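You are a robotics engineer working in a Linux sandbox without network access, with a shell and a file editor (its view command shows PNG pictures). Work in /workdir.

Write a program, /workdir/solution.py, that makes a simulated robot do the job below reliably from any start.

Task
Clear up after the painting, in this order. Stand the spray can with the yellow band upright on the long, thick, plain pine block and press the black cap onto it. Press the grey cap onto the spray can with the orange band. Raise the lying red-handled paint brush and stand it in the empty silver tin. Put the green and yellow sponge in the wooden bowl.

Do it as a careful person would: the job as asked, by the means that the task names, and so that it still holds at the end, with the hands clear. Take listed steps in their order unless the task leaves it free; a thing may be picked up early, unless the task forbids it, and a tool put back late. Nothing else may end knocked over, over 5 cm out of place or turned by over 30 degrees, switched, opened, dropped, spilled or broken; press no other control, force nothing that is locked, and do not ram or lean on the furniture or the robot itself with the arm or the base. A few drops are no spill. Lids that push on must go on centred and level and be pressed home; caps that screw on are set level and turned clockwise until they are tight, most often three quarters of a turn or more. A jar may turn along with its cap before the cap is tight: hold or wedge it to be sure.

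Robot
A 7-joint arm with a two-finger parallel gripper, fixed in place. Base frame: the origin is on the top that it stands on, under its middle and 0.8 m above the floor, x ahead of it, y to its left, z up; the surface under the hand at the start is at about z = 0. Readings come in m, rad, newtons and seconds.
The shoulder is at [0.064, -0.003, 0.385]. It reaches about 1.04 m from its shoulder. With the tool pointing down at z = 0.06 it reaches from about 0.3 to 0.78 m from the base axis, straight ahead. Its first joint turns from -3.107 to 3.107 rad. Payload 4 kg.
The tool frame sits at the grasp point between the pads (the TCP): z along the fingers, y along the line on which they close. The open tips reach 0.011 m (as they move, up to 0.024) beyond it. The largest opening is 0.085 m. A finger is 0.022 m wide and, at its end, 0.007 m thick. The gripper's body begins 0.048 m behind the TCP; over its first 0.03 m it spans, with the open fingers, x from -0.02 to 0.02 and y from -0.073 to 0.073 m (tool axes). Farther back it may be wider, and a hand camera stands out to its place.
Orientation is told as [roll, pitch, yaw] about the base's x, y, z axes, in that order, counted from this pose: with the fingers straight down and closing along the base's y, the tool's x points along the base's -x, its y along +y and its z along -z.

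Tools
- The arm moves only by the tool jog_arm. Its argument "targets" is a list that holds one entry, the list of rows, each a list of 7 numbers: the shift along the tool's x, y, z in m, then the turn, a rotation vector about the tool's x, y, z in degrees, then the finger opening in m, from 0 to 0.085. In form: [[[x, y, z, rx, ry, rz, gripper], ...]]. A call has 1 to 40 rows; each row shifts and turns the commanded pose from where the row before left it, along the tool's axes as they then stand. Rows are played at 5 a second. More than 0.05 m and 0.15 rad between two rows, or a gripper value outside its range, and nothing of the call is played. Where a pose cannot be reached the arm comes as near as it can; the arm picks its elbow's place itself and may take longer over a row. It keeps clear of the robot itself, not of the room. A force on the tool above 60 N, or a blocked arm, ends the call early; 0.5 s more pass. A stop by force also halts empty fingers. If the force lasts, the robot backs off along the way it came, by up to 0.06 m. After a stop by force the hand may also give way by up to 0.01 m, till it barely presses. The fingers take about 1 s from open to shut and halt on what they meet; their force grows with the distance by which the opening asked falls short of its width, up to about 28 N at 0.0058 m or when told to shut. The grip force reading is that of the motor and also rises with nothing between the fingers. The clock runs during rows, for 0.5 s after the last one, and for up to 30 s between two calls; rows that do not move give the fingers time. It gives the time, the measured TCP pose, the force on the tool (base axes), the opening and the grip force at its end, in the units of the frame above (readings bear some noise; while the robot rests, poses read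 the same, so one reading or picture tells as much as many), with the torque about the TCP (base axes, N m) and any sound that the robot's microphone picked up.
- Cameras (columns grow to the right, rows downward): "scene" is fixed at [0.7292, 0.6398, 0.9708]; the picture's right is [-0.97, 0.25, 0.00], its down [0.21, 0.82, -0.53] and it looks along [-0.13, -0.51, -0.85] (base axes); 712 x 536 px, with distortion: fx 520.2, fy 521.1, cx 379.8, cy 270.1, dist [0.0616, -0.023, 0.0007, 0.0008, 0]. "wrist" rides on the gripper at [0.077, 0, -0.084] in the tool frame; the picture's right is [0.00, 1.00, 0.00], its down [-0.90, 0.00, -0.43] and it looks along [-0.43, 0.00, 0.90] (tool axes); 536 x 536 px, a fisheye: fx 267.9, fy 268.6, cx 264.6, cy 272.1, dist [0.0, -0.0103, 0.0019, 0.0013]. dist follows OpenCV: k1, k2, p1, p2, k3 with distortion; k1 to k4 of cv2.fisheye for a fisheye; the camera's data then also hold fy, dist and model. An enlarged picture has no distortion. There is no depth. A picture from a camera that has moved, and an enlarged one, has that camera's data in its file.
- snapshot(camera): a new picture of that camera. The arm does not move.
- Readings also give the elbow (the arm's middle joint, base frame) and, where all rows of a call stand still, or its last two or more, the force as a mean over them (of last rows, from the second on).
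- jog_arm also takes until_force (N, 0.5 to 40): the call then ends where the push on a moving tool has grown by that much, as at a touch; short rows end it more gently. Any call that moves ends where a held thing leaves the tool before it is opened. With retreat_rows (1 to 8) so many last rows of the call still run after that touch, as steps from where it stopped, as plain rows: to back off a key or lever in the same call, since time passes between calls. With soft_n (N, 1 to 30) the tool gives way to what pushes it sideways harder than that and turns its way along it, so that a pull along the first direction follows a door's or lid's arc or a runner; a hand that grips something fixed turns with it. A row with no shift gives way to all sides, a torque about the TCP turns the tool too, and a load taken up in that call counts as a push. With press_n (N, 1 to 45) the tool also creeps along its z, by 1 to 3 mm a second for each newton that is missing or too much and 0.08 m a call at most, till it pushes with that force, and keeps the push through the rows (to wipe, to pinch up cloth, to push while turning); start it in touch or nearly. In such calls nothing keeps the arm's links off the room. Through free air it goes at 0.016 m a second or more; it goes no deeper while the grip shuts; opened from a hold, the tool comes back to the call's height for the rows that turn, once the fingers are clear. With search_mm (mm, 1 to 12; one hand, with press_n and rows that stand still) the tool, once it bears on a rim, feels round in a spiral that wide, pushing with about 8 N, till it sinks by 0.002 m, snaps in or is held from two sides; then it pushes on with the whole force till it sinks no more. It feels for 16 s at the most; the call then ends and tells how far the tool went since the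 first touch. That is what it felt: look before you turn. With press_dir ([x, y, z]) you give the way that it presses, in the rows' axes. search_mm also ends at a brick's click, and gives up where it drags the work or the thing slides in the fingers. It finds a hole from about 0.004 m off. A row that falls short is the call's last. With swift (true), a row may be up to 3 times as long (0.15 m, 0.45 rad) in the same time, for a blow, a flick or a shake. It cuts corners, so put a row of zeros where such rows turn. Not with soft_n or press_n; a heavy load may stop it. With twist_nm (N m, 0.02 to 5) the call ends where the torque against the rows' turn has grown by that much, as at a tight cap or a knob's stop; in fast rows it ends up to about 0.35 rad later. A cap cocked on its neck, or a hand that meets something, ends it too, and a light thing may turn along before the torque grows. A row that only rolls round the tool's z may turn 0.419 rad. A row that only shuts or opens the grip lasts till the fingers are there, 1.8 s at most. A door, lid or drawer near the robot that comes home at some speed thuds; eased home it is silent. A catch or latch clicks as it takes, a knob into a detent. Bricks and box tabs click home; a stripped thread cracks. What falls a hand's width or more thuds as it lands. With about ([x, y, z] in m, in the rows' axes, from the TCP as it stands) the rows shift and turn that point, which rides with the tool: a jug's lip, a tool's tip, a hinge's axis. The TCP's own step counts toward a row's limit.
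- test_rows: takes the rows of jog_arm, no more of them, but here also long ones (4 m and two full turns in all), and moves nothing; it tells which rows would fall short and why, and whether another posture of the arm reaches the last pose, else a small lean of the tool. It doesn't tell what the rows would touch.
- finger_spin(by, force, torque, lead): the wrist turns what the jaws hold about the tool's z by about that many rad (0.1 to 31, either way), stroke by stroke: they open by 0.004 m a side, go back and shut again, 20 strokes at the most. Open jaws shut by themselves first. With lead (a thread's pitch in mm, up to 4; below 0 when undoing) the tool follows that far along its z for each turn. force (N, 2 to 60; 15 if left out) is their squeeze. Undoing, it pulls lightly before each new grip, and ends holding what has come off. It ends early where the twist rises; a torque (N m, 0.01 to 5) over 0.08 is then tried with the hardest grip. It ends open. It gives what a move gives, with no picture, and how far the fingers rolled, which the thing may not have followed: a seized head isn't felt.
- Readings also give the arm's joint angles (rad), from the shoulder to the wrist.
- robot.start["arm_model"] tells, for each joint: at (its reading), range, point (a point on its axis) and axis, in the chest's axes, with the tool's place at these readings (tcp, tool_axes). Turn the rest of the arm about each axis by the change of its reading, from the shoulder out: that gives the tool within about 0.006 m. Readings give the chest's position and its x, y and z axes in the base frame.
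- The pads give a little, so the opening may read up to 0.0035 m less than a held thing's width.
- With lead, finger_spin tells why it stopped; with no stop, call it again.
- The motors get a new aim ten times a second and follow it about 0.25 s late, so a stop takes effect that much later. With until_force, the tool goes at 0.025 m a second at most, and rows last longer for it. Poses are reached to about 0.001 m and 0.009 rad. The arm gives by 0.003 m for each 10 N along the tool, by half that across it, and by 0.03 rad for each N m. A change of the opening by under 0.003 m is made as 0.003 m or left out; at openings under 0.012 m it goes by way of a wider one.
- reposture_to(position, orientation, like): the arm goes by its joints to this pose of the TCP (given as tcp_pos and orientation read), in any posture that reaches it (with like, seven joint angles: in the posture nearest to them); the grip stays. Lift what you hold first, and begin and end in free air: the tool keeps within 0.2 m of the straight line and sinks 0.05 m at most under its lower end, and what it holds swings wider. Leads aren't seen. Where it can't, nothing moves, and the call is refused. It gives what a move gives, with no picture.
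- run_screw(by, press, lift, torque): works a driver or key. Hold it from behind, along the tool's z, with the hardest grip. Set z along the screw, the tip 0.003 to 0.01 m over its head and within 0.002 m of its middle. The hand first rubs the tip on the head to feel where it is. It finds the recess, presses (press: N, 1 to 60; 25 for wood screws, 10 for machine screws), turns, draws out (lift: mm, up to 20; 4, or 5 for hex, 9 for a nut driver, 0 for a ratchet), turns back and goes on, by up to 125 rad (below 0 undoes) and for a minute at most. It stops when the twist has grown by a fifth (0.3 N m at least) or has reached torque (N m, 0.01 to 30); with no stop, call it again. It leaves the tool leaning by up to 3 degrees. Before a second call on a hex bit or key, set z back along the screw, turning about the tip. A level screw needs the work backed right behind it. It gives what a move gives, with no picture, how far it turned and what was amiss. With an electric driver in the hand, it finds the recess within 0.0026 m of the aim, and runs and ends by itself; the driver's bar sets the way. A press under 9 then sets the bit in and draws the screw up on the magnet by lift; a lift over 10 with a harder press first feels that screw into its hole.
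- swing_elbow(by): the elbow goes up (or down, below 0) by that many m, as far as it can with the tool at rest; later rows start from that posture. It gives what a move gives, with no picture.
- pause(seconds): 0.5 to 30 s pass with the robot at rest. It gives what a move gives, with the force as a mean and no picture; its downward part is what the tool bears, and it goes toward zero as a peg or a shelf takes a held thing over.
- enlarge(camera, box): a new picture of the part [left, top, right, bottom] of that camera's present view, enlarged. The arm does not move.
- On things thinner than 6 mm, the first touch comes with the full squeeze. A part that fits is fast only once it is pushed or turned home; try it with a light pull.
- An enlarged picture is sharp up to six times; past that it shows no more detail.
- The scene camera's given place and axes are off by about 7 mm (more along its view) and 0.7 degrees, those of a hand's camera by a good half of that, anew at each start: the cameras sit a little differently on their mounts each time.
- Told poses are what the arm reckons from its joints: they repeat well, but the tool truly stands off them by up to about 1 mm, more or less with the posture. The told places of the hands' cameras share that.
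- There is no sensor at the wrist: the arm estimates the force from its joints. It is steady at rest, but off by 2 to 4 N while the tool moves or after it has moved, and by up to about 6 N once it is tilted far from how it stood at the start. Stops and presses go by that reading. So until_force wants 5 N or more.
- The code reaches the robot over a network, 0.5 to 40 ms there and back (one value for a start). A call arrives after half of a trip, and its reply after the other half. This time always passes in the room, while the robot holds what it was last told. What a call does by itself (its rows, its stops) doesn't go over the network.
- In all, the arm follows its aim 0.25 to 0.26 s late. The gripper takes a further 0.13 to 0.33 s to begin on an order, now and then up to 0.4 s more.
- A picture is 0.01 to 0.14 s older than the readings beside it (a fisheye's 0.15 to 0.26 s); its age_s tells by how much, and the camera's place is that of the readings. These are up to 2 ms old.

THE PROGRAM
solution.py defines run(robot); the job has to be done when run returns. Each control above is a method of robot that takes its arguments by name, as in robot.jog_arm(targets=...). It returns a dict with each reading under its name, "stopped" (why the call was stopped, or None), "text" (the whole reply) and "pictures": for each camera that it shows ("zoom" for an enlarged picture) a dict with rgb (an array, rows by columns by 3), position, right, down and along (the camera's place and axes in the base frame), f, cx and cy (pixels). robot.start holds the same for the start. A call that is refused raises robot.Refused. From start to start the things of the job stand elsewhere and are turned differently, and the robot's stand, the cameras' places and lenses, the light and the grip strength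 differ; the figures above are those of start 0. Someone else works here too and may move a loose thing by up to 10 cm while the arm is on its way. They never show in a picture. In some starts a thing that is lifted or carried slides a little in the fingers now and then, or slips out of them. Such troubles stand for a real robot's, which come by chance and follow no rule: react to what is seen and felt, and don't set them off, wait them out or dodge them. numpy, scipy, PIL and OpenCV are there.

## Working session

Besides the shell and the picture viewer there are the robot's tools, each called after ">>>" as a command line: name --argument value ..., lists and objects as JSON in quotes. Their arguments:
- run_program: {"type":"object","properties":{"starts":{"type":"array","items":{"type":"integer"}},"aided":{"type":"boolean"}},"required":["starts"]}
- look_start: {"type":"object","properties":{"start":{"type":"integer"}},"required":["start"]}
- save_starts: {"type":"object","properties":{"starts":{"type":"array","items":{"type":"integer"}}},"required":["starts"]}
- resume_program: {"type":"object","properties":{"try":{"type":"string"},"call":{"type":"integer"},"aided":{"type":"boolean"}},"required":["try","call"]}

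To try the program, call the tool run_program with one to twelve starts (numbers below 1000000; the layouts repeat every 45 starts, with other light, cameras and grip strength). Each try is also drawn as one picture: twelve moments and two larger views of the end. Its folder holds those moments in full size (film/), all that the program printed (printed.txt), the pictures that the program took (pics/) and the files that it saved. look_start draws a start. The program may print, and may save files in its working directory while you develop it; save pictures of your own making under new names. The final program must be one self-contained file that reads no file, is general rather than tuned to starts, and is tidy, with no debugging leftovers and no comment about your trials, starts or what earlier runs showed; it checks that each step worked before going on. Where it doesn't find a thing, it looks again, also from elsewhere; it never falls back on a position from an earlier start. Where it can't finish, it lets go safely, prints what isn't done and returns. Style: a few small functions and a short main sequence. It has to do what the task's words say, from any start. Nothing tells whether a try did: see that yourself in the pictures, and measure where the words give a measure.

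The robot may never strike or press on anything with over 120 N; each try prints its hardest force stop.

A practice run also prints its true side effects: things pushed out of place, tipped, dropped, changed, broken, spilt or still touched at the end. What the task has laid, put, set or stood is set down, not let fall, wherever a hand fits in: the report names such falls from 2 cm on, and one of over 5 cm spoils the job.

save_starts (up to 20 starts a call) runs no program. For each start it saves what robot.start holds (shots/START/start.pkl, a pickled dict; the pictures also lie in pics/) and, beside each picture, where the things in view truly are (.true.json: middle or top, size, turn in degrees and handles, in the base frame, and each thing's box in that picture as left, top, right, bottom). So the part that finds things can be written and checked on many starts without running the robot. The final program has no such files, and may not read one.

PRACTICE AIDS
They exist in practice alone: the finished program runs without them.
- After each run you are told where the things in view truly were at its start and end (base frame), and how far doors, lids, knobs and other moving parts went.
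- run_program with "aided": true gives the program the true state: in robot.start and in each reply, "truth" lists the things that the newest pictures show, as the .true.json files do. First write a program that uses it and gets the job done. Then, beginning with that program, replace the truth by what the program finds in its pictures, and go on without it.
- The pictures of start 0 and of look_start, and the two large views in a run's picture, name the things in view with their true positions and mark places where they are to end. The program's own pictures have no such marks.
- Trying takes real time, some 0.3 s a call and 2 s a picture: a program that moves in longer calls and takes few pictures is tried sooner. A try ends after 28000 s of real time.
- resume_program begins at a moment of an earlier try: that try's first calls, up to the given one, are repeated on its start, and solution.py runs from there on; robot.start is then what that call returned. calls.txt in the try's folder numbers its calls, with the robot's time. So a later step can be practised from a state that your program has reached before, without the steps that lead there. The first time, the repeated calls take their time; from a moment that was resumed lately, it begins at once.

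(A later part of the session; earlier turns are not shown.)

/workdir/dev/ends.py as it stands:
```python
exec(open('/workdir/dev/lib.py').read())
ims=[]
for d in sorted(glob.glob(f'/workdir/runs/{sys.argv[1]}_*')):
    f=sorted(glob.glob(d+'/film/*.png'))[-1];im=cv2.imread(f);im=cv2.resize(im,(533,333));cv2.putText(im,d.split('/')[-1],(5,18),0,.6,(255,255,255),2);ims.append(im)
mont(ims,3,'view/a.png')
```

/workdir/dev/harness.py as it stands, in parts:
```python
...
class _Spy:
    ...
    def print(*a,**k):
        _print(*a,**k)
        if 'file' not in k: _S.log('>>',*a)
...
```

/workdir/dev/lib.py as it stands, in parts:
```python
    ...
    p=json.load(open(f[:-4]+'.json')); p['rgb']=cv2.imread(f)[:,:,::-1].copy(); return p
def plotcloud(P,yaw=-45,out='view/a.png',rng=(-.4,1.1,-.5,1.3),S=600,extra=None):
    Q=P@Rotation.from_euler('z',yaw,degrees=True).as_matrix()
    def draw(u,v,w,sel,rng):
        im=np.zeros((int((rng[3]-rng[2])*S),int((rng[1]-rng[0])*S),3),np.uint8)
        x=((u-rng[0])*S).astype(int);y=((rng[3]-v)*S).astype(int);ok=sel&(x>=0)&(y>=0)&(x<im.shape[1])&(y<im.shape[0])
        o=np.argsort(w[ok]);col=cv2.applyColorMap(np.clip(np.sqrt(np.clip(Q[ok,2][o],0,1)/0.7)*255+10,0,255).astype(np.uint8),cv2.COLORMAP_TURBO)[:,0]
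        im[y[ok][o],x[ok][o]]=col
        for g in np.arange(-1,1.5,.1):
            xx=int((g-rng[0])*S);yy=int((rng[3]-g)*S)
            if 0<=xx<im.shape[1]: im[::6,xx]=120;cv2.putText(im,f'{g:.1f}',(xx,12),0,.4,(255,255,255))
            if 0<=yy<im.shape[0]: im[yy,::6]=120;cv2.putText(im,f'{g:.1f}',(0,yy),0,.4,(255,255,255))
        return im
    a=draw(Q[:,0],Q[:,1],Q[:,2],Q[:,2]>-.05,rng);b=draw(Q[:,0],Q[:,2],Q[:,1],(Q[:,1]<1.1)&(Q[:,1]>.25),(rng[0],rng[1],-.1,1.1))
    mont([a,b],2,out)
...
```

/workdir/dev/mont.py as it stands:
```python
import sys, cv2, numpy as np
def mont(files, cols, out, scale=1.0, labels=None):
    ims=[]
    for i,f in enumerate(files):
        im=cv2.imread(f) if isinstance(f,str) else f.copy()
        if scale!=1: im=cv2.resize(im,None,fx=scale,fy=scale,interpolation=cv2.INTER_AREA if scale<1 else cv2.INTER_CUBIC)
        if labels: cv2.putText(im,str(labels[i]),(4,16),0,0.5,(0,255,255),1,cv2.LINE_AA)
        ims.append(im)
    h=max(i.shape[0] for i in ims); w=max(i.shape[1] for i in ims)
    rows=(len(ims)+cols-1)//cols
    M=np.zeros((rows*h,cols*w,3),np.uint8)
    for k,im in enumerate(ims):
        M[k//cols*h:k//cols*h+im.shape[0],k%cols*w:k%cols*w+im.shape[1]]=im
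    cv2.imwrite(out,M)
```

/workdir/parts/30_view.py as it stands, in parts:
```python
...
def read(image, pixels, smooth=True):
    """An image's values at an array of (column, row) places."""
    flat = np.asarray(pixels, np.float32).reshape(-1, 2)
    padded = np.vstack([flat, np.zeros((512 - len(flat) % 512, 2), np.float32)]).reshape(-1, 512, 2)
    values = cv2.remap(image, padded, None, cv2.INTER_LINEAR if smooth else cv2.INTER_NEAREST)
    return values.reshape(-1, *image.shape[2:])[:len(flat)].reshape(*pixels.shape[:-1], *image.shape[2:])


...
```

>>> run_program --starts '[1000,1001,1002,1003,1004,1005,1006,1007,1008,1009]'

```text
start 1000: the program ran to its end; ended at 533 s after 431 calls; force stops 0; side effects: none; picture: runs/040_start1000/film.png
truly, at the start (base frame, m): black spray paint can middle [0.554, 0.642, 0.089], turned 106.0 degrees; pine offcut middle [0.375, 0.359, 0.019], turned 92.0 degrees; gray primer spray can middle [0.613, -0.001, 0.089], turned 120.0 degrees; paint brush middle [0.501, 0.457, 0.008], turned -51.0 degrees; brush tin middle [0.707, 0.221, 0.055], turned -127.0 degrees; sponge middle [0.653, 0.52, 0.016]; wooden candy bowl middle [0.444, -0.089, 0.031], turned 48.0 degrees
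truly, at the end (base frame, m): black spray paint can middle [0.377, 0.361, 0.127], turned 63.0 degrees; pine offcut middle [0.375, 0.359, 0.019], turned 92.0 degrees; gray primer spray can middle [0.613, -0.001, 0.089], turned 120.0 degrees; paint brush middle [0.685, 0.214, 0.106], turned 16.0 degrees; brush tin middle [0.707, 0.221, 0.055], turned -127.0 degrees; sponge middle [0.445, -0.089, 0.037]; wooden candy bowl middle [0.444, -0.089, 0.031], turned 48.0 degrees; lid middle [0.613, -0.001, 0.173], turned -134.0 degrees; rear clamp handle middle [0.564, -0.194, 0.24], turned to -0.0 degrees (shut -288.0, open 3600.0); wooden handscrew clamp middle [0.403, -0.213, 0.236], turned -135.0 degrees; handscrew jaw middle [0.341, -0.146, 0.236], slid to -0.0 (shut -0.004, open 0.05); front clamp handle middle [0.275, -0.06, 0.24], turned to -0.0 degrees (shut -288.0, open 3600.0); wood shavings middle [0.338, -0.184, 0.265], turned -129.0 degrees; wood shavings middle [0.322, -0.169, 0.264], turned -131.0 degrees; wood shavings middle [0.311, -0.193, 0.265], turned -116.0 degrees; thin twist bit middle [0.764, -0.014, 0.058], turned -135.0 degrees
truly, parts that move: front clamp handle turns from -288 (shut) to 3600 (open) degrees: -0 at the start, -0 to -0 on the way, -0 at the end; shop light switch turns from -25 (shut) to 25 (open) degrees: 25 at the start, 25 to 25 on the way, 25 at the end; handscrew jaw slides from -4 (shut) to 50 (open) mm: -0 at the start, -0 to -0 on the way, -0 at the end; rear clamp handle turns from -288 (shut) to 3600 (open) degrees: -0 at the start, -0 to -0 on the way, -0 at the end; paint cupboard door turns from 0 (shut) to 110 (open) degrees: 0 at the start, 0 to 0 on the way, 0 at the end
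brush: things have moved

start 1001: the program ran to its end; ended at 659 s after 545 calls; force stops 0; side effects: none; picture: runs/040_start1001/film.png
truly, at the start (base frame, m): black spray paint can middle [0.496, 0.588, 0.089], turned -5.0 degrees; pine offcut middle [0.228, 0.275, 0.019], turned 50.0 degrees; gray primer spray can middle [0.491, 0.357, 0.089], turned 10.0 degrees; paint brush middle [0.637, 0.165, 0.008], turned 58.0 degrees; brush tin middle [0.904, 0.063, 0.055], turned -138.0 degrees; sponge middle [0.689, 0.54, 0.016]; wooden candy bowl middle [0.571, -0.174, 0.031], turned -141.0 degrees
truly, at the end (base frame, m): black spray paint can middle [0.228, 0.272, 0.127], turned 76.0 degrees; pine offcut middle [0.228, 0.275, 0.019], turned 50.0 degrees; gray primer spray can middle [0.492, 0.355, 0.089], turned 9.0 degrees; paint brush middle [0.904, 0.059, 0.114], turned -45.0 degrees; brush tin middle [0.904, 0.063, 0.055], turned -138.0 degrees; sponge middle [0.572, -0.179, 0.039]; wooden candy bowl middle [0.571, -0.177, 0.031], turned -142.0 degrees; rear clamp handle middle [0.528, -0.229, 0.24], turned to -0.0 degrees (shut -288.0, open 3600.0); thin twist bit middle [0.728, -0.049, 0.058], turned -135.0 degrees; thick twist bit middle [0.757, -0.021, 0.058], turned -135.0 degrees; bit stand middle [0.742, -0.035, 0.023], turned -135.0 degrees; medium forstner bit middle [0.785, 0.007, 0.058], turned -135.0 degrees; wooden handscrew clamp middle [0.368, -0.248, 0.236], turned -135.0 degrees; large forstner bit middle [0.813, 0.036, 0.058], turned -135.0 degrees; marked pine slat middle [0.729, 0.12, 0.01], turned -135.0 degrees; spare battery pack middle [0.813, -0.247, 0.031], turned -115.0 degrees
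truly, parts that move: paint cupboard door turns from 0 (shut) to 110 (open) degrees: 0 at the start, 0 to 0 on the way, 0 at the end; front clamp handle turns from -288 (shut) to 3600 (open) degrees: -0 at the start, -0 to -0 on the way, -0 at the end; shop light switch turns from -25 (shut) to 25 (open) degrees: 25 at the start, 25 to 25 on the way, 25 at the end; handscrew jaw slides from -4 (shut) to 50 (open) mm: -0 at the start, -0 to -0 on the way, -0 at the end; rear clamp handle turns from -288 (shut) to 3600 (open) degrees: -0 at the start, -0 to -0 on the way, -0 at the end; chuck sleeve turns from 0 (shut) to 120 (open) degrees: 0 at the start, 0 to 0 on the way, 0 at the end; drill spindle turns from 0 (shut) to 360 (open) degrees: 0 at the start, 0 to 0 on the way, 0 at the end; depth stop dial turns from 0 (shut) to 180 (open) degrees: 0 at the start, 0 to 0 on the way, 0 at the end
grey cap: it slipped out of the fingers
backing out: stopped in row 3: the held thing left the tool; the commanded pose is now the measured one
brush: the held thing left the tool; the commanded pose is now the measured one

start 1002: the program ran to its end; ended at 498 s after 393 calls; force stops 0; side effects: none; picture: runs/040_start1002/film.png
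truly, at the start (base frame, m): black spray paint can middle [0.646, 0.451, 0.089], turned -62.0 degrees; pine offcut middle [0.4, 0.403, 0.019], turned -33.0 degrees; gray primer spray can middle [0.586, 0.335, 0.089], turned -112.0 degrees; paint brush middle [0.674, 0.272, 0.008], turned 44.0 degrees; brush tin middle [0.952, 0.144, 0.055], turned 88.0 degrees; sponge middle [0.848, 0.311, 0.016]; wooden candy bowl middle [0.564, -0.05, 0.031], turned -136.0 degrees; front clamp handle middle [0.275, -0.06, 0.24], turned to -0.0 degrees (shut -288.0, open 3600.0); lid middle [0.403, 0.163, 0.026], turned -135.0 degrees
truly, at the end (base frame, m): black spray paint can middle [0.402, 0.402, 0.127], turned -51.0 degrees; pine offcut middle [0.4, 0.403, 0.019], turned -33.0 degrees; gray primer spray can middle [0.586, 0.333, 0.089], turned -112.0 degrees; paint brush middle [0.975, 0.138, 0.106], turned 166.0 degrees; brush tin middle [0.952, 0.144, 0.055], turned 88.0 degrees; sponge middle [0.563, -0.049, 0.036]; wooden candy bowl middle [0.564, -0.05, 0.031], turned -136.0 degrees; rear clamp handle middle [0.564, -0.194, 0.24], turned to -0.0 degrees (shut -288.0, open 3600.0); thin twist bit middle [0.764, -0.014, 0.058], turned -135.0 degrees; wooden handscrew clamp middle [0.403, -0.213, 0.236], turned -135.0 degrees; handscrew jaw middle [0.341, -0.146, 0.236], slid to -0.0 (shut -0.004, open 0.05); thick twist bit middle [0.792, 0.014, 0.058], turned -135.0 degrees; bit stand middle [0.778, 0.0, 0.023], turned -135.0 degrees; front clamp handle middle [0.275, -0.06, 0.24], turned to -0.0 degrees (shut -288.0, open 3600.0); medium forstner bit middle [0.82, 0.043, 0.058], turned -135.0 degrees; marked pine slat middle [0.764, 0.156, 0.01], turned -135.0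 degrees
truly, parts that move: front clamp handle turns from -288 (shut) to 3600 (open) degrees: -0 at the start, -0 to -0 on the way, -0 at the end; paint cupboard door turns from 0 (shut) to 110 (open) degrees: 0 at the start, 0 to 0 on the way, 0 at the end; rear clamp handle turns from -288 (shut) to 3600 (open) degrees: -0 at the start, -0 to -0 on the way, -0 at the end; handscrew jaw slides from -4 (shut) to 50 (open) mm: -0 at the start, -0 to -0 on the way, -0 at the end; shop light switch turns from -25 (shut) to 25 (open) degrees: 25 at the start, 25 to 25 on the way, 25 at the end; chuck sleeve turns from 0 (shut) to 120 (open) degrees: 0 at the start, 0 to 0 on the way, 0 at the end; depth stop dial turns from 0 (shut) to 180 (open) degrees: 0 at the start, 0 to 0 on the way, 0 at the end; drill spindle turns from 0 (shut) to 360 (open) degrees: 0 at the start, 0 to 0 on the way, 0 at the end

start 1003: the program ran to its end; ended at 524 s after 420 calls; force stops 0; side effects: none; picture: runs/040_start1003/film.png
truly, at the start (base frame, m): black spray paint can middle [0.498, 0.579, 0.089], turned -144.0 degrees; pine offcut middle [0.329, 0.376, 0.019], turned 32.0 degrees; gray primer spray can middle [0.464, 0.109, 0.089], turned -163.0 degrees; paint brush middle [0.629, 0.308, 0.008], turned -45.0 degrees; brush tin middle [1.01, 0.121, 0.055], turned 65.0 degrees; sponge middle [0.693, 0.39, 0.016]; wooden candy bowl middle [0.421, -0.274, 0.031], turned -62.0 degrees; lid middle [0.297, 0.057, 0.026], turned -135.0 degrees
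truly, at the end (base frame, m): black spray paint can middle [0.33, 0.375, 0.127], turned -99.0 degrees; pine offcut middle [0.329, 0.376, 0.019], turned 32.0 degrees; gray primer spray can middle [0.464, 0.107, 0.089], turned -163.0 degrees; paint brush middle [0.987, 0.121, 0.106], turned 0.0 degrees; brush tin middle [1.011, 0.121, 0.055], turned 64.0 degrees; sponge middle [0.42, -0.273, 0.037]; wooden candy bowl middle [0.421, -0.273, 0.031], turned -62.0 degrees; rear clamp handle middle [0.458, -0.3, 0.24], turned to -0.0 degrees (shut -288.0, open 3600.0); wooden handscrew clamp middle [0.297, -0.319, 0.236], turned -135.0 degrees; thin twist bit middle [0.658, -0.12, 0.058], turned -135.0 degrees; handscrew jaw middle [0.235, -0.252, 0.236], slid to -0.0 (shut -0.004, open 0.05); bit stand middle [0.672, -0.106, 0.023], turned -135.0 degrees; thick twist bit middle [0.686, -0.092, 0.058], turned -135.0 degrees; wood shavings middle [0.205, -0.299, 0.265], turned -116.0 degrees; medium forstner bit middle [0.714, -0.064, 0.058], turned -135.0 degrees; drill press cord middle [0.447, -0.48, 0.261]
truly, parts that move: paint cupboard door turns from 0 (shut) to 110 (open) degrees: 0 at the start, 0 to 0 on the way, 0 at the end; rear clamp handle turns from -288 (shut) to 3600 (open) degrees: -0 at the start, -0 to -0 on the way, -0 at the end; front clamp handle turns from -288 (shut) to 3600 (open) degrees: -0 at the start, -0 to -0 on the way, -0 at the end; handscrew jaw slides from -4 (shut) to 50 (open) mm: -0 at the start, -0 to -0 on the way, -0 at the end; shop light switch turns from -25 (shut) to 25 (open) degrees: 25 at the start, 25 to 25 on the way, 25 at the end; sanding drawer slides from 0 (shut) to 360 (open) mm: 0 at the start, 0 to 0 on the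 way, 0 at the end

start 1004: the program ran to its end; ended at 508 s after 412 calls; force stops 0; side effects: none; picture: runs/040_start1004/film.png
truly, at the start (base frame, m): black spray paint can middle [0.432, 0.4, 0.089], turned -125.0 degrees; pine offcut middle [0.254, 0.34, 0.019], turned 13.0 degrees; gray primer spray can middle [0.625, -0.024, 0.089], turned 57.0 degrees; paint brush middle [0.503, 0.232, 0.008], turned 34.0 degrees; brush tin middle [0.771, 0.227, 0.055], turned 50.0 degrees; sponge middle [0.768, 0.383, 0.016]; wooden candy bowl middle [0.473, -0.221, 0.031], turned 10.0 degrees; rear clamp handle middle [0.493, -0.265, 0.24], turned to -0.0 degrees (shut -288.0, open 3600.0); wooden handscrew clamp middle [0.332, -0.284, 0.236], turned -135.0 degrees; wood shavings middle [0.342, -0.302, 0.264], turned -128.0 degrees; handscrew jaw middle [0.27, -0.216, 0.236], slid to -0.0 (shut -0.004, open 0.05); wood shavings middle [0.268, -0.255, 0.265], turned -129.0 degrees; wood shavings middle [0.251, -0.24, 0.264], turned -131.0 degrees; wood shavings middle [0.241, -0.264, 0.265], turned -116.0 degrees; front clamp handle middle [0.205, -0.131, 0.24], turned to -0.0 degrees (shut -288.0, open 3600.0); wood shavings middle [0.24, -0.297, 0.265], turned -114.0 degrees
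truly, at the end (base frame, m): black spray paint can middle [0.254, 0.344, 0.127], turned -83.0 degrees; pine offcut middle [0.254, 0.34, 0.019], turned 13.0 degrees; gray primer spray can middle [0.625, -0.026, 0.089], turned 57.0 degrees; paint brush middle [0.773, 0.225, 0.114], turned -29.0 degrees; brush tin middle [0.771, 0.227, 0.055], turned 50.0 degrees; sponge middle [0.473, -0.222, 0.037]; wooden candy bowl middle [0.473, -0.221, 0.031], turned 10.0 degrees; rear clamp handle middle [0.493, -0.265, 0.24], turned to -0.0 degrees (shut -288.0, open 3600.0); lid middle [0.625, -0.026, 0.173], turned 166.0 degrees; wooden handscrew clamp middle [0.332, -0.284, 0.236], turned -135.0 degrees; thin twist bit middle [0.693, -0.085, 0.058], turned -135.0 degrees; handscrew jaw middle [0.27, -0.216, 0.236], slid to -0.0 (shut -0.004, open 0.05); thick twist bit middle [0.721, -0.056, 0.058], turned -135.0 degrees; bit stand middle [0.707, -0.071, 0.023], turned -135.0 degrees; medium forstner bit middle [0.75, -0.028, 0.058], turned -135.0 degrees; front clamp handle middle [0.205, -0.131, 0.24], turned to -0.0 degrees (shut -288.0, open 3600.0)
truly, parts that move: rear clamp handle turns from -288 (shut) to 3600 (open) degrees: -0 at the start, -0 to -0 on the way, -0 at the end; handscrew jaw slides from -4 (shut) to 50 (open) mm: -0 at the start, -0 to -0 on the way, -0 at the end; front clamp handle turns from -288 (shut) to 3600 (open) degrees: -0 at the start, -0 to -0 on the way, -0 at the end; paint cupboard door turns from 0 (shut) to 110 (open) degrees: 0 at the start, 0 to 0 on the way, 0 at the end; shop light switch turns from -25 (shut) to 25 (open) degrees: 25 at the start, 25 to 25 on the way, 25 at the end; chuck sleeve turns from 0 (shut) to 120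 (open) degrees: 0 at the start, 0 to 0 on the way, 0 at the end; drill spindle turns from 0 (shut) to 360 (open) degrees: 0 at the start, 0 to 0 on the way, 0 at the end; depth stop dial turns from 0 (shut) to 180 (open) degrees: 0 at the start, 0 to 0 on the way, 0 at the end

start 1005: the program ran to its end; ended at 573 s after 450 calls; force stops 0; side effects: none; picture: runs/040_start1005/film.png
truly, at the start (base frame, m): black spray paint can middle [0.591, 0.675, 0.089], turned -123.0 degrees; pine offcut middle [0.428, 0.35, 0.019], turned -51.0 degrees; gray primer spray can middle [0.482, 0.011, 0.089], turned -178.0 degrees; paint brush middle [0.634, 0.221, 0.008], turned -147.0 degrees; brush tin middle [0.904, 0.064, 0.055], turned 138.0 degrees; sponge middle [0.732, 0.4, 0.016]; wooden candy bowl middle [0.433, -0.15, 0.031], turned -117.0 degrees; lid middle [0.297, 0.057, 0.026], turned -135.0 degrees; lid middle [0.368, -0.028, 0.026], turned -135.0 degrees
truly, at the end (base frame, m): black spray paint can middle [0.431, 0.348, 0.127], turned -160.0 degrees; pine offcut middle [0.428, 0.35, 0.019], turned -51.0 degrees; gray primer spray can middle [0.481, 0.008, 0.089], turned -178.0 degrees; paint brush middle [0.906, 0.065, 0.114], turned -14.0 degrees; brush tin middle [0.904, 0.064, 0.055], turned 138.0 degrees; sponge middle [0.429, -0.153, 0.038]; wooden candy bowl middle [0.43, -0.152, 0.031], turned -117.0 degrees; lid middle [0.481, 0.008, 0.173], turned -120.0 degrees; rear clamp handle middle [0.458, -0.3, 0.24], turned to -0.0 degrees (shut -288.0, open 3600.0); thin twist bit middle [0.658, -0.12, 0.058], turned -135.0 degrees; thick twist bit middle [0.686, -0.092, 0.058], turned -135.0 degrees; bit stand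 middle [0.672, -0.106, 0.023], turned -135.0 degrees; medium forstner bit middle [0.714, -0.064, 0.058], turned -135.0 degrees; wooden handscrew clamp middle [0.297, -0.319, 0.236], turned -135.0 degrees; large forstner bit middle [0.742, -0.035, 0.058], turned -135.0 degrees; marked pine slat middle [0.658, 0.05, 0.01], turned -135.0 degrees
truly, parts that move: paint cupboard door turns from 0 (shut) to 110 (open) degrees: 0 at the start, 0 to 0 on the way, 0 at the end; shop light switch turns from -25 (shut) to 25 (open) degrees: 25 at the start, 25 to 25 on the way, 25 at the end; front clamp handle turns from -288 (shut) to 3600 (open) degrees: -0 at the start, -0 to -0 on the way, -0 at the end; rear clamp handle turns from -288 (shut) to 3600 (open) degrees: -0 at the start, -0 to -0 on the way, -0 at the end; handscrew jaw slides from -4 (shut) to 50 (open) mm: -0 at the start, -0 to -0 on the way, -0 at the end; depth stop dial turns from 0 (shut) to 180 (open) degrees: 0 at the start, 0 to 0 on the way, 0 at the end

start 1006: the program ran to its end; ended at 741 s after 560 calls; force stops 0; side effects: none; picture: runs/040_start1006/film.png
truly, at the start (base frame, m): black spray paint can middle [0.544, 0.415, 0.089], turned -62.0 degrees; pine offcut middle [0.358, 0.392, 0.019], turned -135.0 degrees; gray primer spray can middle [0.523, 0.168, 0.089], turned -154.0 degrees; paint brush middle [0.633, 0.316, 0.008], turned 22.0 degrees; brush tin middle [0.879, 0.123, 0.055], turned -149.0 degrees; sponge middle [0.739, 0.63, 0.016]; wooden candy bowl middle [0.507, -0.18, 0.031], turned -19.0 degrees; rear clamp handle middle [0.528, -0.229, 0.24], turned to -0.0 degrees (shut -288.0, open 3600.0); handscrew jaw middle [0.306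, -0.181, 0.236], slid to -0.0 (shut -0.004, open 0.05); front clamp handle middle [0.24, -0.096, 0.24], turned to -0.0 degrees (shut -288.0, open 3600.0); wooden handscrew clamp middle [0.368, -0.248, 0.236], turned -135.0 degrees; wood shavings middle [0.287, -0.205, 0.264], turned -131.0 degrees; wood shavings middle [0.303, -0.22, 0.265], turned -129.0 degrees; wood shavings middle [0.276, -0.229, 0.265], turned -116.0 degrees; wood shavings middle [0.275, -0.261, 0.265], turned -114.0 degrees; wood shavings middle [0.257, -0.247, 0.264], turned -131.0 degrees
truly, at the end (base frame, m): black spray paint can middle [0.357, 0.391, 0.127], turned -16.0 degrees; pine offcut middle [0.358, 0.392, 0.019], turned -135.0 degrees; gray primer spray can middle [0.522, 0.168, 0.089], turned -153.0 degrees; paint brush middle [0.9, 0.113, 0.106], turned 155.0 degrees; brush tin middle [0.879, 0.122, 0.055], turned -149.0 degrees; sponge middle [0.51, -0.177, 0.037]; wooden candy bowl middle [0.51, -0.177, 0.031], turned -19.0 degrees; thin twist bit middle [0.728, -0.049, 0.058], turned -135.0 degrees; thick twist bit middle [0.757, -0.021, 0.058], turned -135.0 degrees; bit stand middle [0.742, -0.035, 0.023], turned -135.0 degrees; rear clamp handle middle [0.528, -0.229, 0.24], turned to -0.0 degrees (shut -288.0, open 3600.0); medium forstner bit middle [0.785, 0.007, 0.058], turned -135.0 degrees; lid middle [0.522, 0.168, 0.173], turned -116.0 degrees; large forstner bit middle [0.813, 0.036, 0.058], turned -135.0 degrees; marked pine slat middle [0.728, 0.12, 0.01], turned -135.0 degrees; wooden handscrew clamp middle [0.368, -0.248, 0.236], turned -135.0 degrees
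truly, parts that move: rear clamp handle turns from -288 (shut) to 3600 (open) degrees: -0 at the start, -0 to -0 on the way, -0 at the end; handscrew jaw slides from -4 (shut) to 50 (open) mm: -0 at the start, -0 to -0 on the way, -0 at the end; front clamp handle turns from -288 (shut) to 3600 (open) degrees: -0 at the start, -0 to -0 on the way, -0 at the end; paint cupboard door turns from 0 (shut) to 110 (open) degrees: 0 at the start, 0 to 0 on the way, 0 at the end; shop light switch turns from -25 (shut) to 25 (open) degrees: 25 at the start, 25 to 25 on the way, 25 at the end; chuck sleeve turns from 0 (shut) to 120 (open) degrees: 0 at the start, 0 to 0 on the way, 0 at the end; drill spindle turns from 0 (shut) to 360 (open) degrees: 0 at the start, 0 to 0 on the way, 0 at the end; depth stop dial turns from 0 (shut) to 180 (open) degrees: 0 at the start, 0 to 0 on the way, 0 at the end
black cap: the held thing left the tool; the commanded pose is now the measured one
brush: the held thing left the tool; the commanded pose is now the measured one
brush: stopped in row 5: the held thing left the tool; the commanded pose is now the measured one

start 1007: the program ran to its end; ended at 536 s after 417 calls; force stops 0; side effects: none; picture: runs/040_start1007/film.png
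truly, at the start (base frame, m): black spray paint can middle [0.67, 0.455, 0.089], turned -68.0 degrees; pine offcut middle [0.523, 0.477, 0.019], turned -134.0 degrees; gray primer spray can middle [0.554, 0.221, 0.089], turned 17.0 degrees; paint brush middle [0.643, 0.325, 0.008], turned 143.0 degrees; brush tin middle [0.872, 0.268, 0.055], turned 132.0 degrees; sponge middle [0.825, 0.47, 0.016]; wooden candy bowl middle [0.508, -0.088, 0.031], turned -162.0 degrees; wood shavings middle [0.338, -0.185, 0.265], turned -129.0 degrees; wood shavings middle [0.322, -0.169, 0.264], turned -131.0 degrees; wood shavings middle [0.311, -0.193, 0.265], turned -116.0 degrees; handscrew jaw middle [0.341, -0.146, 0.236], slid to -0.0 (shut -0.004, open 0.05); wooden handscrew clamp middle [0.403, -0.213, 0.236], turned -135.0 degrees; wood shavings middle [0.311, -0.226, 0.265], turned -114.0 degrees; wood shavings middle [0.292, -0.212, 0.264], turned -131.0 degrees; wood shavings middle [0.289, -0.244, 0.264], turned -117.0 degrees; front clamp handle middle [0.275, -0.06, 0.24], turned to -0.0 degrees (shut -288.0, open 3600.0)
truly, at the end (base frame, m): black spray paint can middle [0.524, 0.48, 0.127], turned -51.0 degrees; pine offcut middle [0.523, 0.477, 0.019], turned -134.0 degrees; gray primer spray can middle [0.555, 0.219, 0.089], turned 17.0 degrees; paint brush middle [0.852, 0.256, 0.106], turned 30.0 degrees; brush tin middle [0.872, 0.268, 0.055], turned 132.0 degrees; sponge middle [0.507, -0.092, 0.038]; wooden candy bowl middle [0.507, -0.09, 0.031], turned -163.0 degrees; rear clamp handle middle [0.564, -0.194, 0.24], turned to -0.0 degrees (shut -288.0, open 3600.0); wooden handscrew clamp middle [0.403, -0.213, 0.236], turned -135.0 degrees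; lid middle [0.555, 0.219, 0.173], turned -120.0 degrees; thin twist bit middle [0.764, -0.014, 0.058], turned -135.0 degrees; handscrew jaw middle [0.341, -0.146, 0.236], slid to -0.0 (shut -0.004, open 0.05); thick twist bit middle [0.792, 0.014, 0.058], turned -135.0 degrees; bit stand middle [0.778, 0.0, 0.023], turned -135.0 degrees; wood shavings middle [0.338, -0.185, 0.265], turned -129.0 degrees; front clamp handle middle [0.275, -0.06, 0.24], turned to -0.0 degrees (shut -288.0, open 3600.0)
truly, parts that move: handscrew jaw slides from -4 (shut) to 50 (open) mm: -0 at the start, -0 to -0 on the way, -0 at the end; front clamp handle turns from -288 (shut) to 3600 (open) degrees: -0 at the start, -0 to -0 on the way, -0 at the end; rear clamp handle turns from -288 (shut) to 3600 (open) degrees: -0 at the start, -0 to -0 on the way, -0 at the end; shop light switch turns from -25 (shut) to 25 (open) degrees: 25 at the start, 25 to 25 on the way, 25 at the end; paint cupboard door turns from 0 (shut) to 110 (open) degrees: 0 at the start, 0 to 0 on the way, 0 at the end; sanding drawer slides from 0 (shut) to 360 (open) mm: 0 at the start, 0 to 0 on the way, 0 at the end

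start 1008: the program ran to its end; ended at 575 s after 446 calls; force stops 0; side effects: none; picture: runs/040_start1008/film.png
truly, at the start (base frame, m): black spray paint can middle [0.712, 0.623, 0.089], turned -3.0 degrees; pine offcut middle [0.35, 0.199, 0.019], turned 98.0 degrees; gray primer spray can middle [0.501, 0.255, 0.089], turned -135.0 degrees; paint brush middle [0.65, 0.353, 0.008], turned -145.0 degrees; brush tin middle [0.689, 0.198, 0.055], turned -54.0 degrees; sponge middle [0.608, 0.487, 0.016]; wooden candy bowl middle [0.438, -0.237, 0.031], turned 56.0 degrees; rear clamp handle middle [0.458, -0.3, 0.24], turned to -0.0 degrees (shut -288.0, open 3600.0); wooden handscrew clamp middle [0.297, -0.319, 0.236], turned -135.0 degrees; handscrew jaw middle [0.235, -0.252, 0.236], slid to -0.0 (shut -0.004, open 0.05); wood shavings middle [0.306, -0.338, 0.264], turned -128.0 degrees; wood shavings middle [0.232, -0.291, 0.265], turned -129.0 degrees; wood shavings middle [0.216, -0.275, 0.264], turned -131.0 degrees; front clamp handle middle [0.169, -0.166, 0.24], turned to -0.0 degrees (shut -288.0, open 3600.0); wood shavings middle [0.205, -0.299, 0.265], turned -116.0 degrees; wood shavings middle [0.205, -0.332, 0.265], turned -114.0 degrees
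truly, at the end (base frame, m): black spray paint can middle [0.349, 0.2, 0.127], turned -68.0 degrees; pine offcut middle [0.35, 0.199, 0.019], turned 98.0 degrees; gray primer spray can middle [0.502, 0.254, 0.089], turned -135.0 degrees; paint brush middle [0.677, 0.178, 0.106], turned 59.0 degrees; brush tin middle [0.689, 0.199, 0.055], turned -54.0 degrees; sponge middle [0.436, -0.238, 0.04]; wooden candy bowl middle [0.438, -0.236, 0.031], turned 56.0 degrees; rear clamp handle middle [0.458, -0.3, 0.24], turned to -0.0 degrees (shut -288.0, open 3600.0); thin twist bit middle [0.658, -0.12, 0.058], turned -135.0 degrees; wooden handscrew clamp middle [0.297, -0.319, 0.236], turned -135.0 degrees; thick twist bit middle [0.686, -0.092, 0.058], turned -135.0 degrees; bit stand middle [0.672, -0.106, 0.023], turned -135.0 degrees; handscrew jaw middle [0.235, -0.252, 0.236], slid to -0.0 (shut -0.004, open 0.05); medium forstner bit middle [0.714, -0.064, 0.058], turned -135.0 degrees; large forstner bit middle [0.742, -0.035, 0.058], turned -135.0 degrees; front clamp handle middle [0.169, -0.166, 0.24], turned to -0.0 degrees (shut -288.0, open 3600.0)
truly, parts that move: rear clamp handle turns from -288 (shut) to 3600 (open) degrees: -0 at the start, -0 to -0 on the way, -0 at the end; handscrew jaw slides from -4 (shut) to 50 (open) mm: -0 at the start, -0 to -0 on the way, -0 at the end; front clamp handle turns from -288 (shut) to 3600 (open) degrees: -0 at the start, -0 to -0 on the way, -0 at the end; paint cupboard door turns from 0 (shut) to 110 (open) degrees: 0 at the start, 0 to 0 on the way, 0 at the end; shop light switch turns from -25 (shut) to 25 (open) degrees: 25 at the start, 25 to 25 on the way, 25 at the end; depth stop dial turns from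 0 (shut) to 180 (open) degrees: 0 at the start, 0 to 0 on the way, 0 at the end; marking drawer slides from 0 (shut) to 360 (open) mm: 0 at the start, 0 to 0 on the way, 0 at the end; sanding drawer slides from 0 (shut) to 360 (open) mm: 0 at the start, 0 to 0 on the way, 0 at the end
brush: the held thing left the tool; the commanded pose is now the measured one

start 1009: the program ran to its end; ended at 512 s after 428 calls; force stops 0; side effects: none; picture: runs/040_start1009/film.png
truly, at the start (base frame, m): black spray paint can middle [0.665, 0.745, 0.089], turned 44.0 degrees; pine offcut middle [0.454, 0.321, 0.019], turned -17.0 degrees; gray primer spray can middle [0.558, 0.163, 0.089], turned -63.0 degrees; paint brush middle [0.716, 0.291, 0.008], turned 14.0 degrees; brush tin middle [0.903, 0.118, 0.055], turned 151.0 degrees; sponge middle [0.797, 0.453, 0.016]; wooden candy bowl middle [0.321, -0.045, 0.031], turned 136.0 degrees
truly, at the end (base frame, m): black spray paint can middle [0.453, 0.323, 0.127], turned -3.0 degrees; pine offcut middle [0.454, 0.321, 0.019], turned -17.0 degrees; gray primer spray can middle [0.558, 0.163, 0.089], turned -62.0 degrees; paint brush middle [0.923, 0.107, 0.106], turned 150.0 degrees; brush tin middle [0.903, 0.118, 0.055], turned 151.0 degrees; sponge middle [0.321, -0.048, 0.037]; wooden candy bowl middle [0.321, -0.047, 0.031], turned 135.0 degrees; front clamp handle middle [0.24, -0.096, 0.24], turned to -0.0 degrees (shut -288.0, open 3600.0); handscrew jaw middle [0.306, -0.181, 0.236], slid to -0.0 (shut -0.004, open 0.05); lid middle [0.558, 0.163, 0.173], turned -119.0 degrees; wood shavings middle [0.287, -0.205, 0.264], turned -131.0 degrees; wood shavings middle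 [0.303, -0.22, 0.265], turned -129.0 degrees; wooden handscrew clamp middle [0.368, -0.248, 0.236], turned -135.0 degrees; wood shavings middle [0.276, -0.229, 0.265], turned -116.0 degrees; wood shavings middle [0.257, -0.247, 0.264], turned -131.0 degrees; lid middle [0.453, 0.323, 0.211], turned -122.0 degrees
truly, parts that move: front clamp handle turns from -288 (shut) to 3600 (open) degrees: -0 at the start, -0 to -0 on the way, -0 at the end; shop light switch turns from -25 (shut) to 25 (open) degrees: 25 at the start, 25 to 25 on the way, 25 at the end; handscrew jaw slides from -4 (shut) to 50 (open) mm: -0 at the start, -0 to -0 on the way, -0 at the end; rear clamp handle turns from -288 (shut) to 3600 (open) degrees: -0 at the start, -0 to -0 on the way, -0 at the end; chuck sleeve turns from 0 (shut) to 120 (open) degrees: 0 at the start, 0 to 0 on the way, 0 at the end; drill spindle turns from 0 (shut) to 360 (open) degrees: 0 at the start, 0 to 0 on the way, 0 at the end; drill power switch turns from -22 (shut) to 22 (open) degrees: -22 at the start, -22 to -22 on the way, -22 at the end; depth stop dial turns from 0 (shut) to 180 (open) degrees: 0 at the start, 0 to 0 on the way, 0 at the end
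```

```bash
cd /workdir && cat > dev/ends2.py <<'E'
exec(open('/workdir/dev/lib.py').read())
ims=[]
for d in sorted(glob.glob(f'/workdir/runs/{sys.argv[1]}_*')):
    f=sorted(glob.glob(d+'/film/*.png'))[-1];im=cv2.imread(f);w=im.shape[1];im=cv2.resize(im[:,int(w*.085):int(w*.915)],(500,376));cv2.putText(im,d.split('/')[-1],(5,18),0,.6,(255,255,255),2);ims.append(im)
mont(ims,4,'view/a.png')
E
python dev/ends2.py 040; grep -c "not done" runs/040*/printed.txt; grep -il snap runs/040*/calls.txt | wc -l
```

```text
runs/040_start1000/printed.txt:0
runs/040_start1001/printed.txt:0
runs/040_start1002/printed.txt:0
runs/040_start1003/printed.txt:0
runs/040_start1004/printed.txt:0
runs/040_start1005/printed.txt:0
runs/040_start1006/printed.txt:0
runs/040_start1007/printed.txt:0
runs/040_start1008/printed.txt:0
runs/040_start1009/printed.txt:0
10
```

View /workdir/view/a.png

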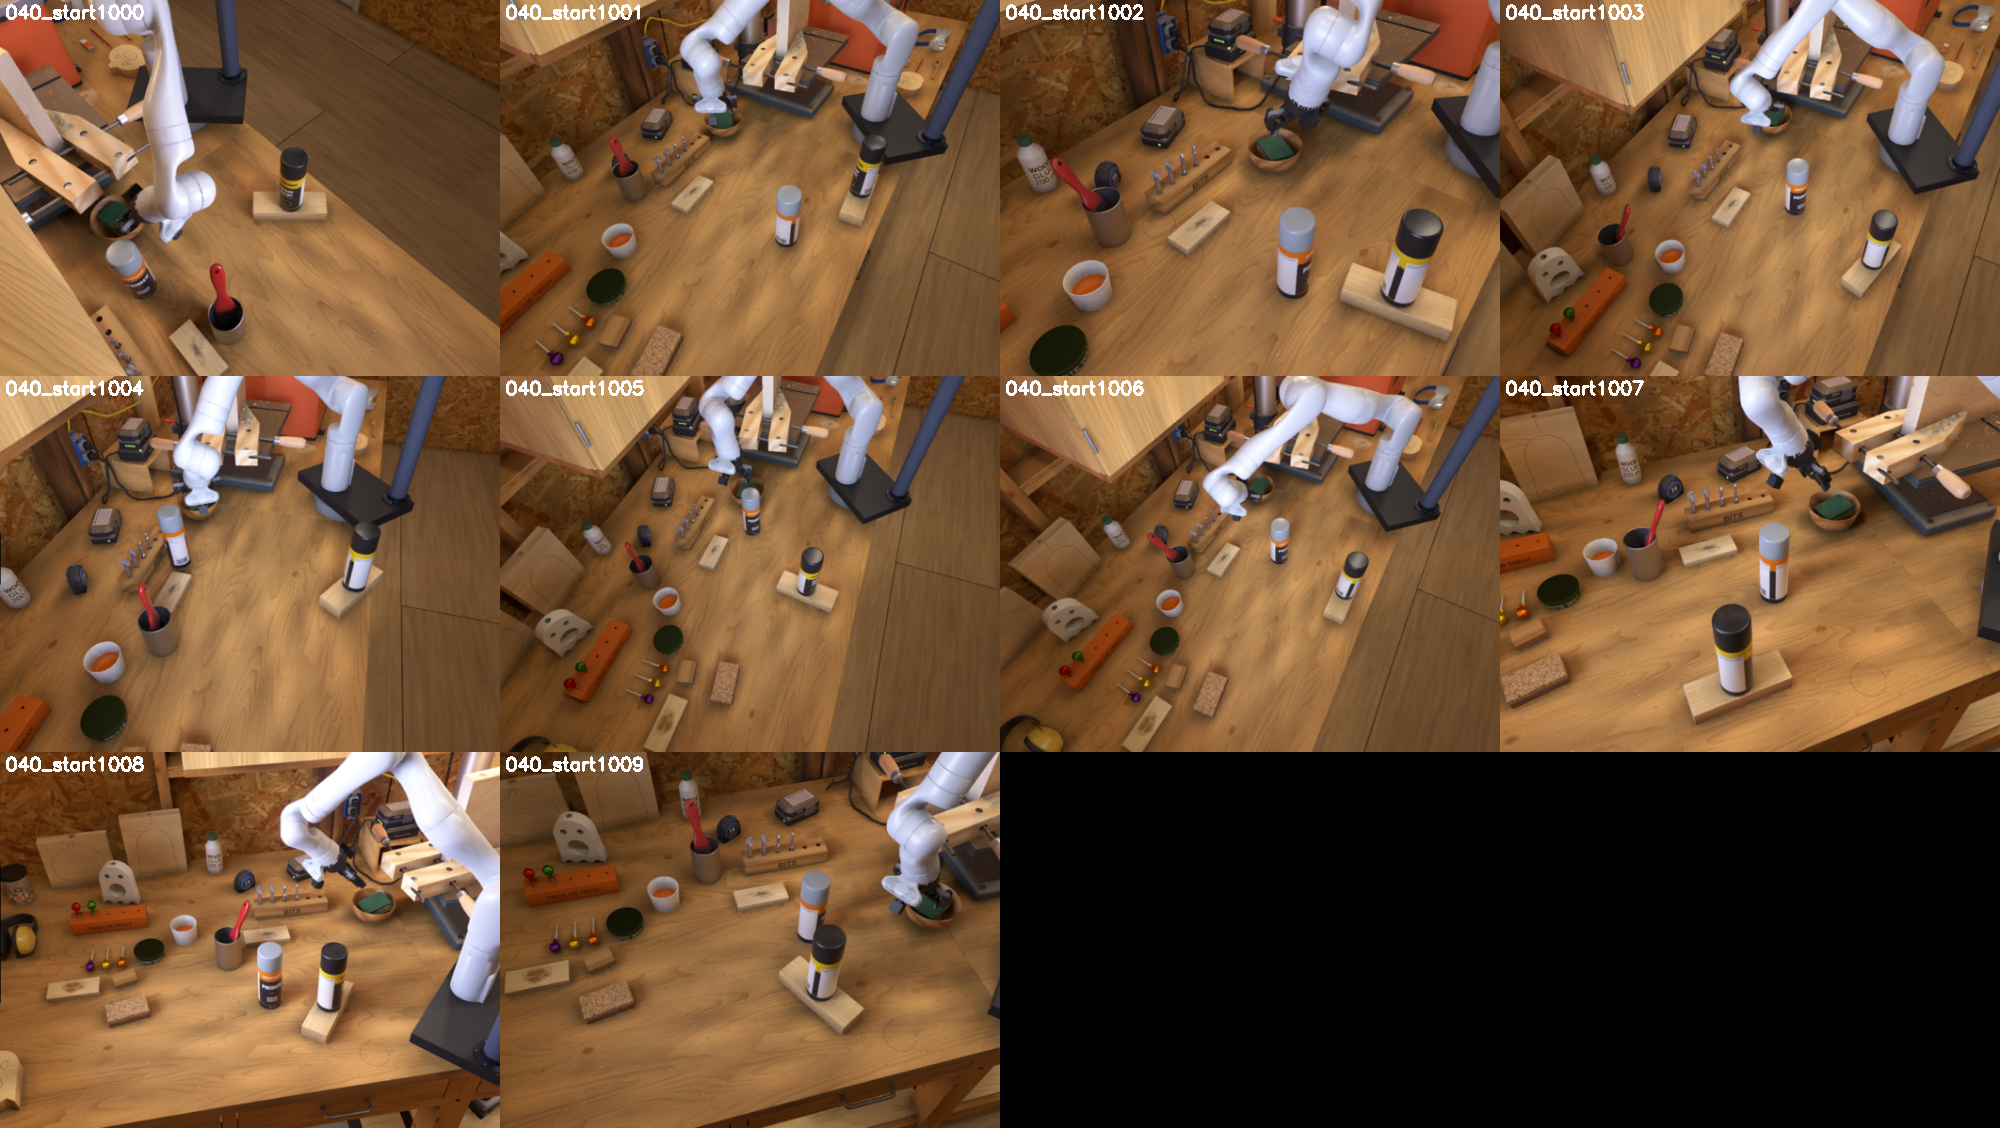

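View /workdir/runs/040_start1006/film.png

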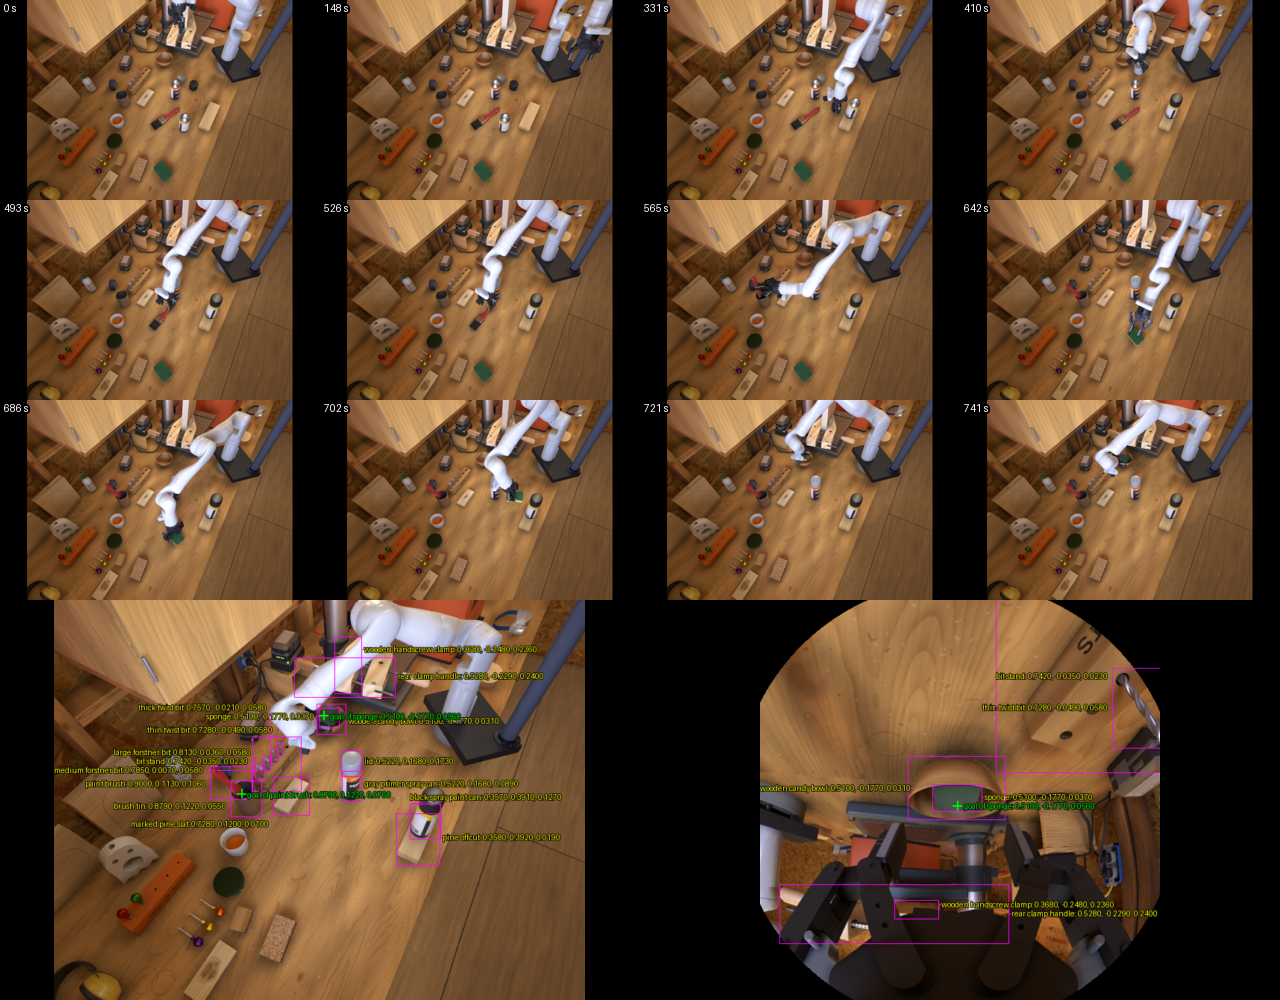

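```bash
cd /workdir && cmp solution.py dev/final_a.py && echo "same as validated build" && python3 -c "import ast;ast.parse(open('solution.py').read());print('parses')" && wc -l solution.py && grep -nE "open\(|pickle|truth|imwrite|np\.save|np\.load" solution.py | head
```

```text
same as validated build
parses
1658 solution.py
```

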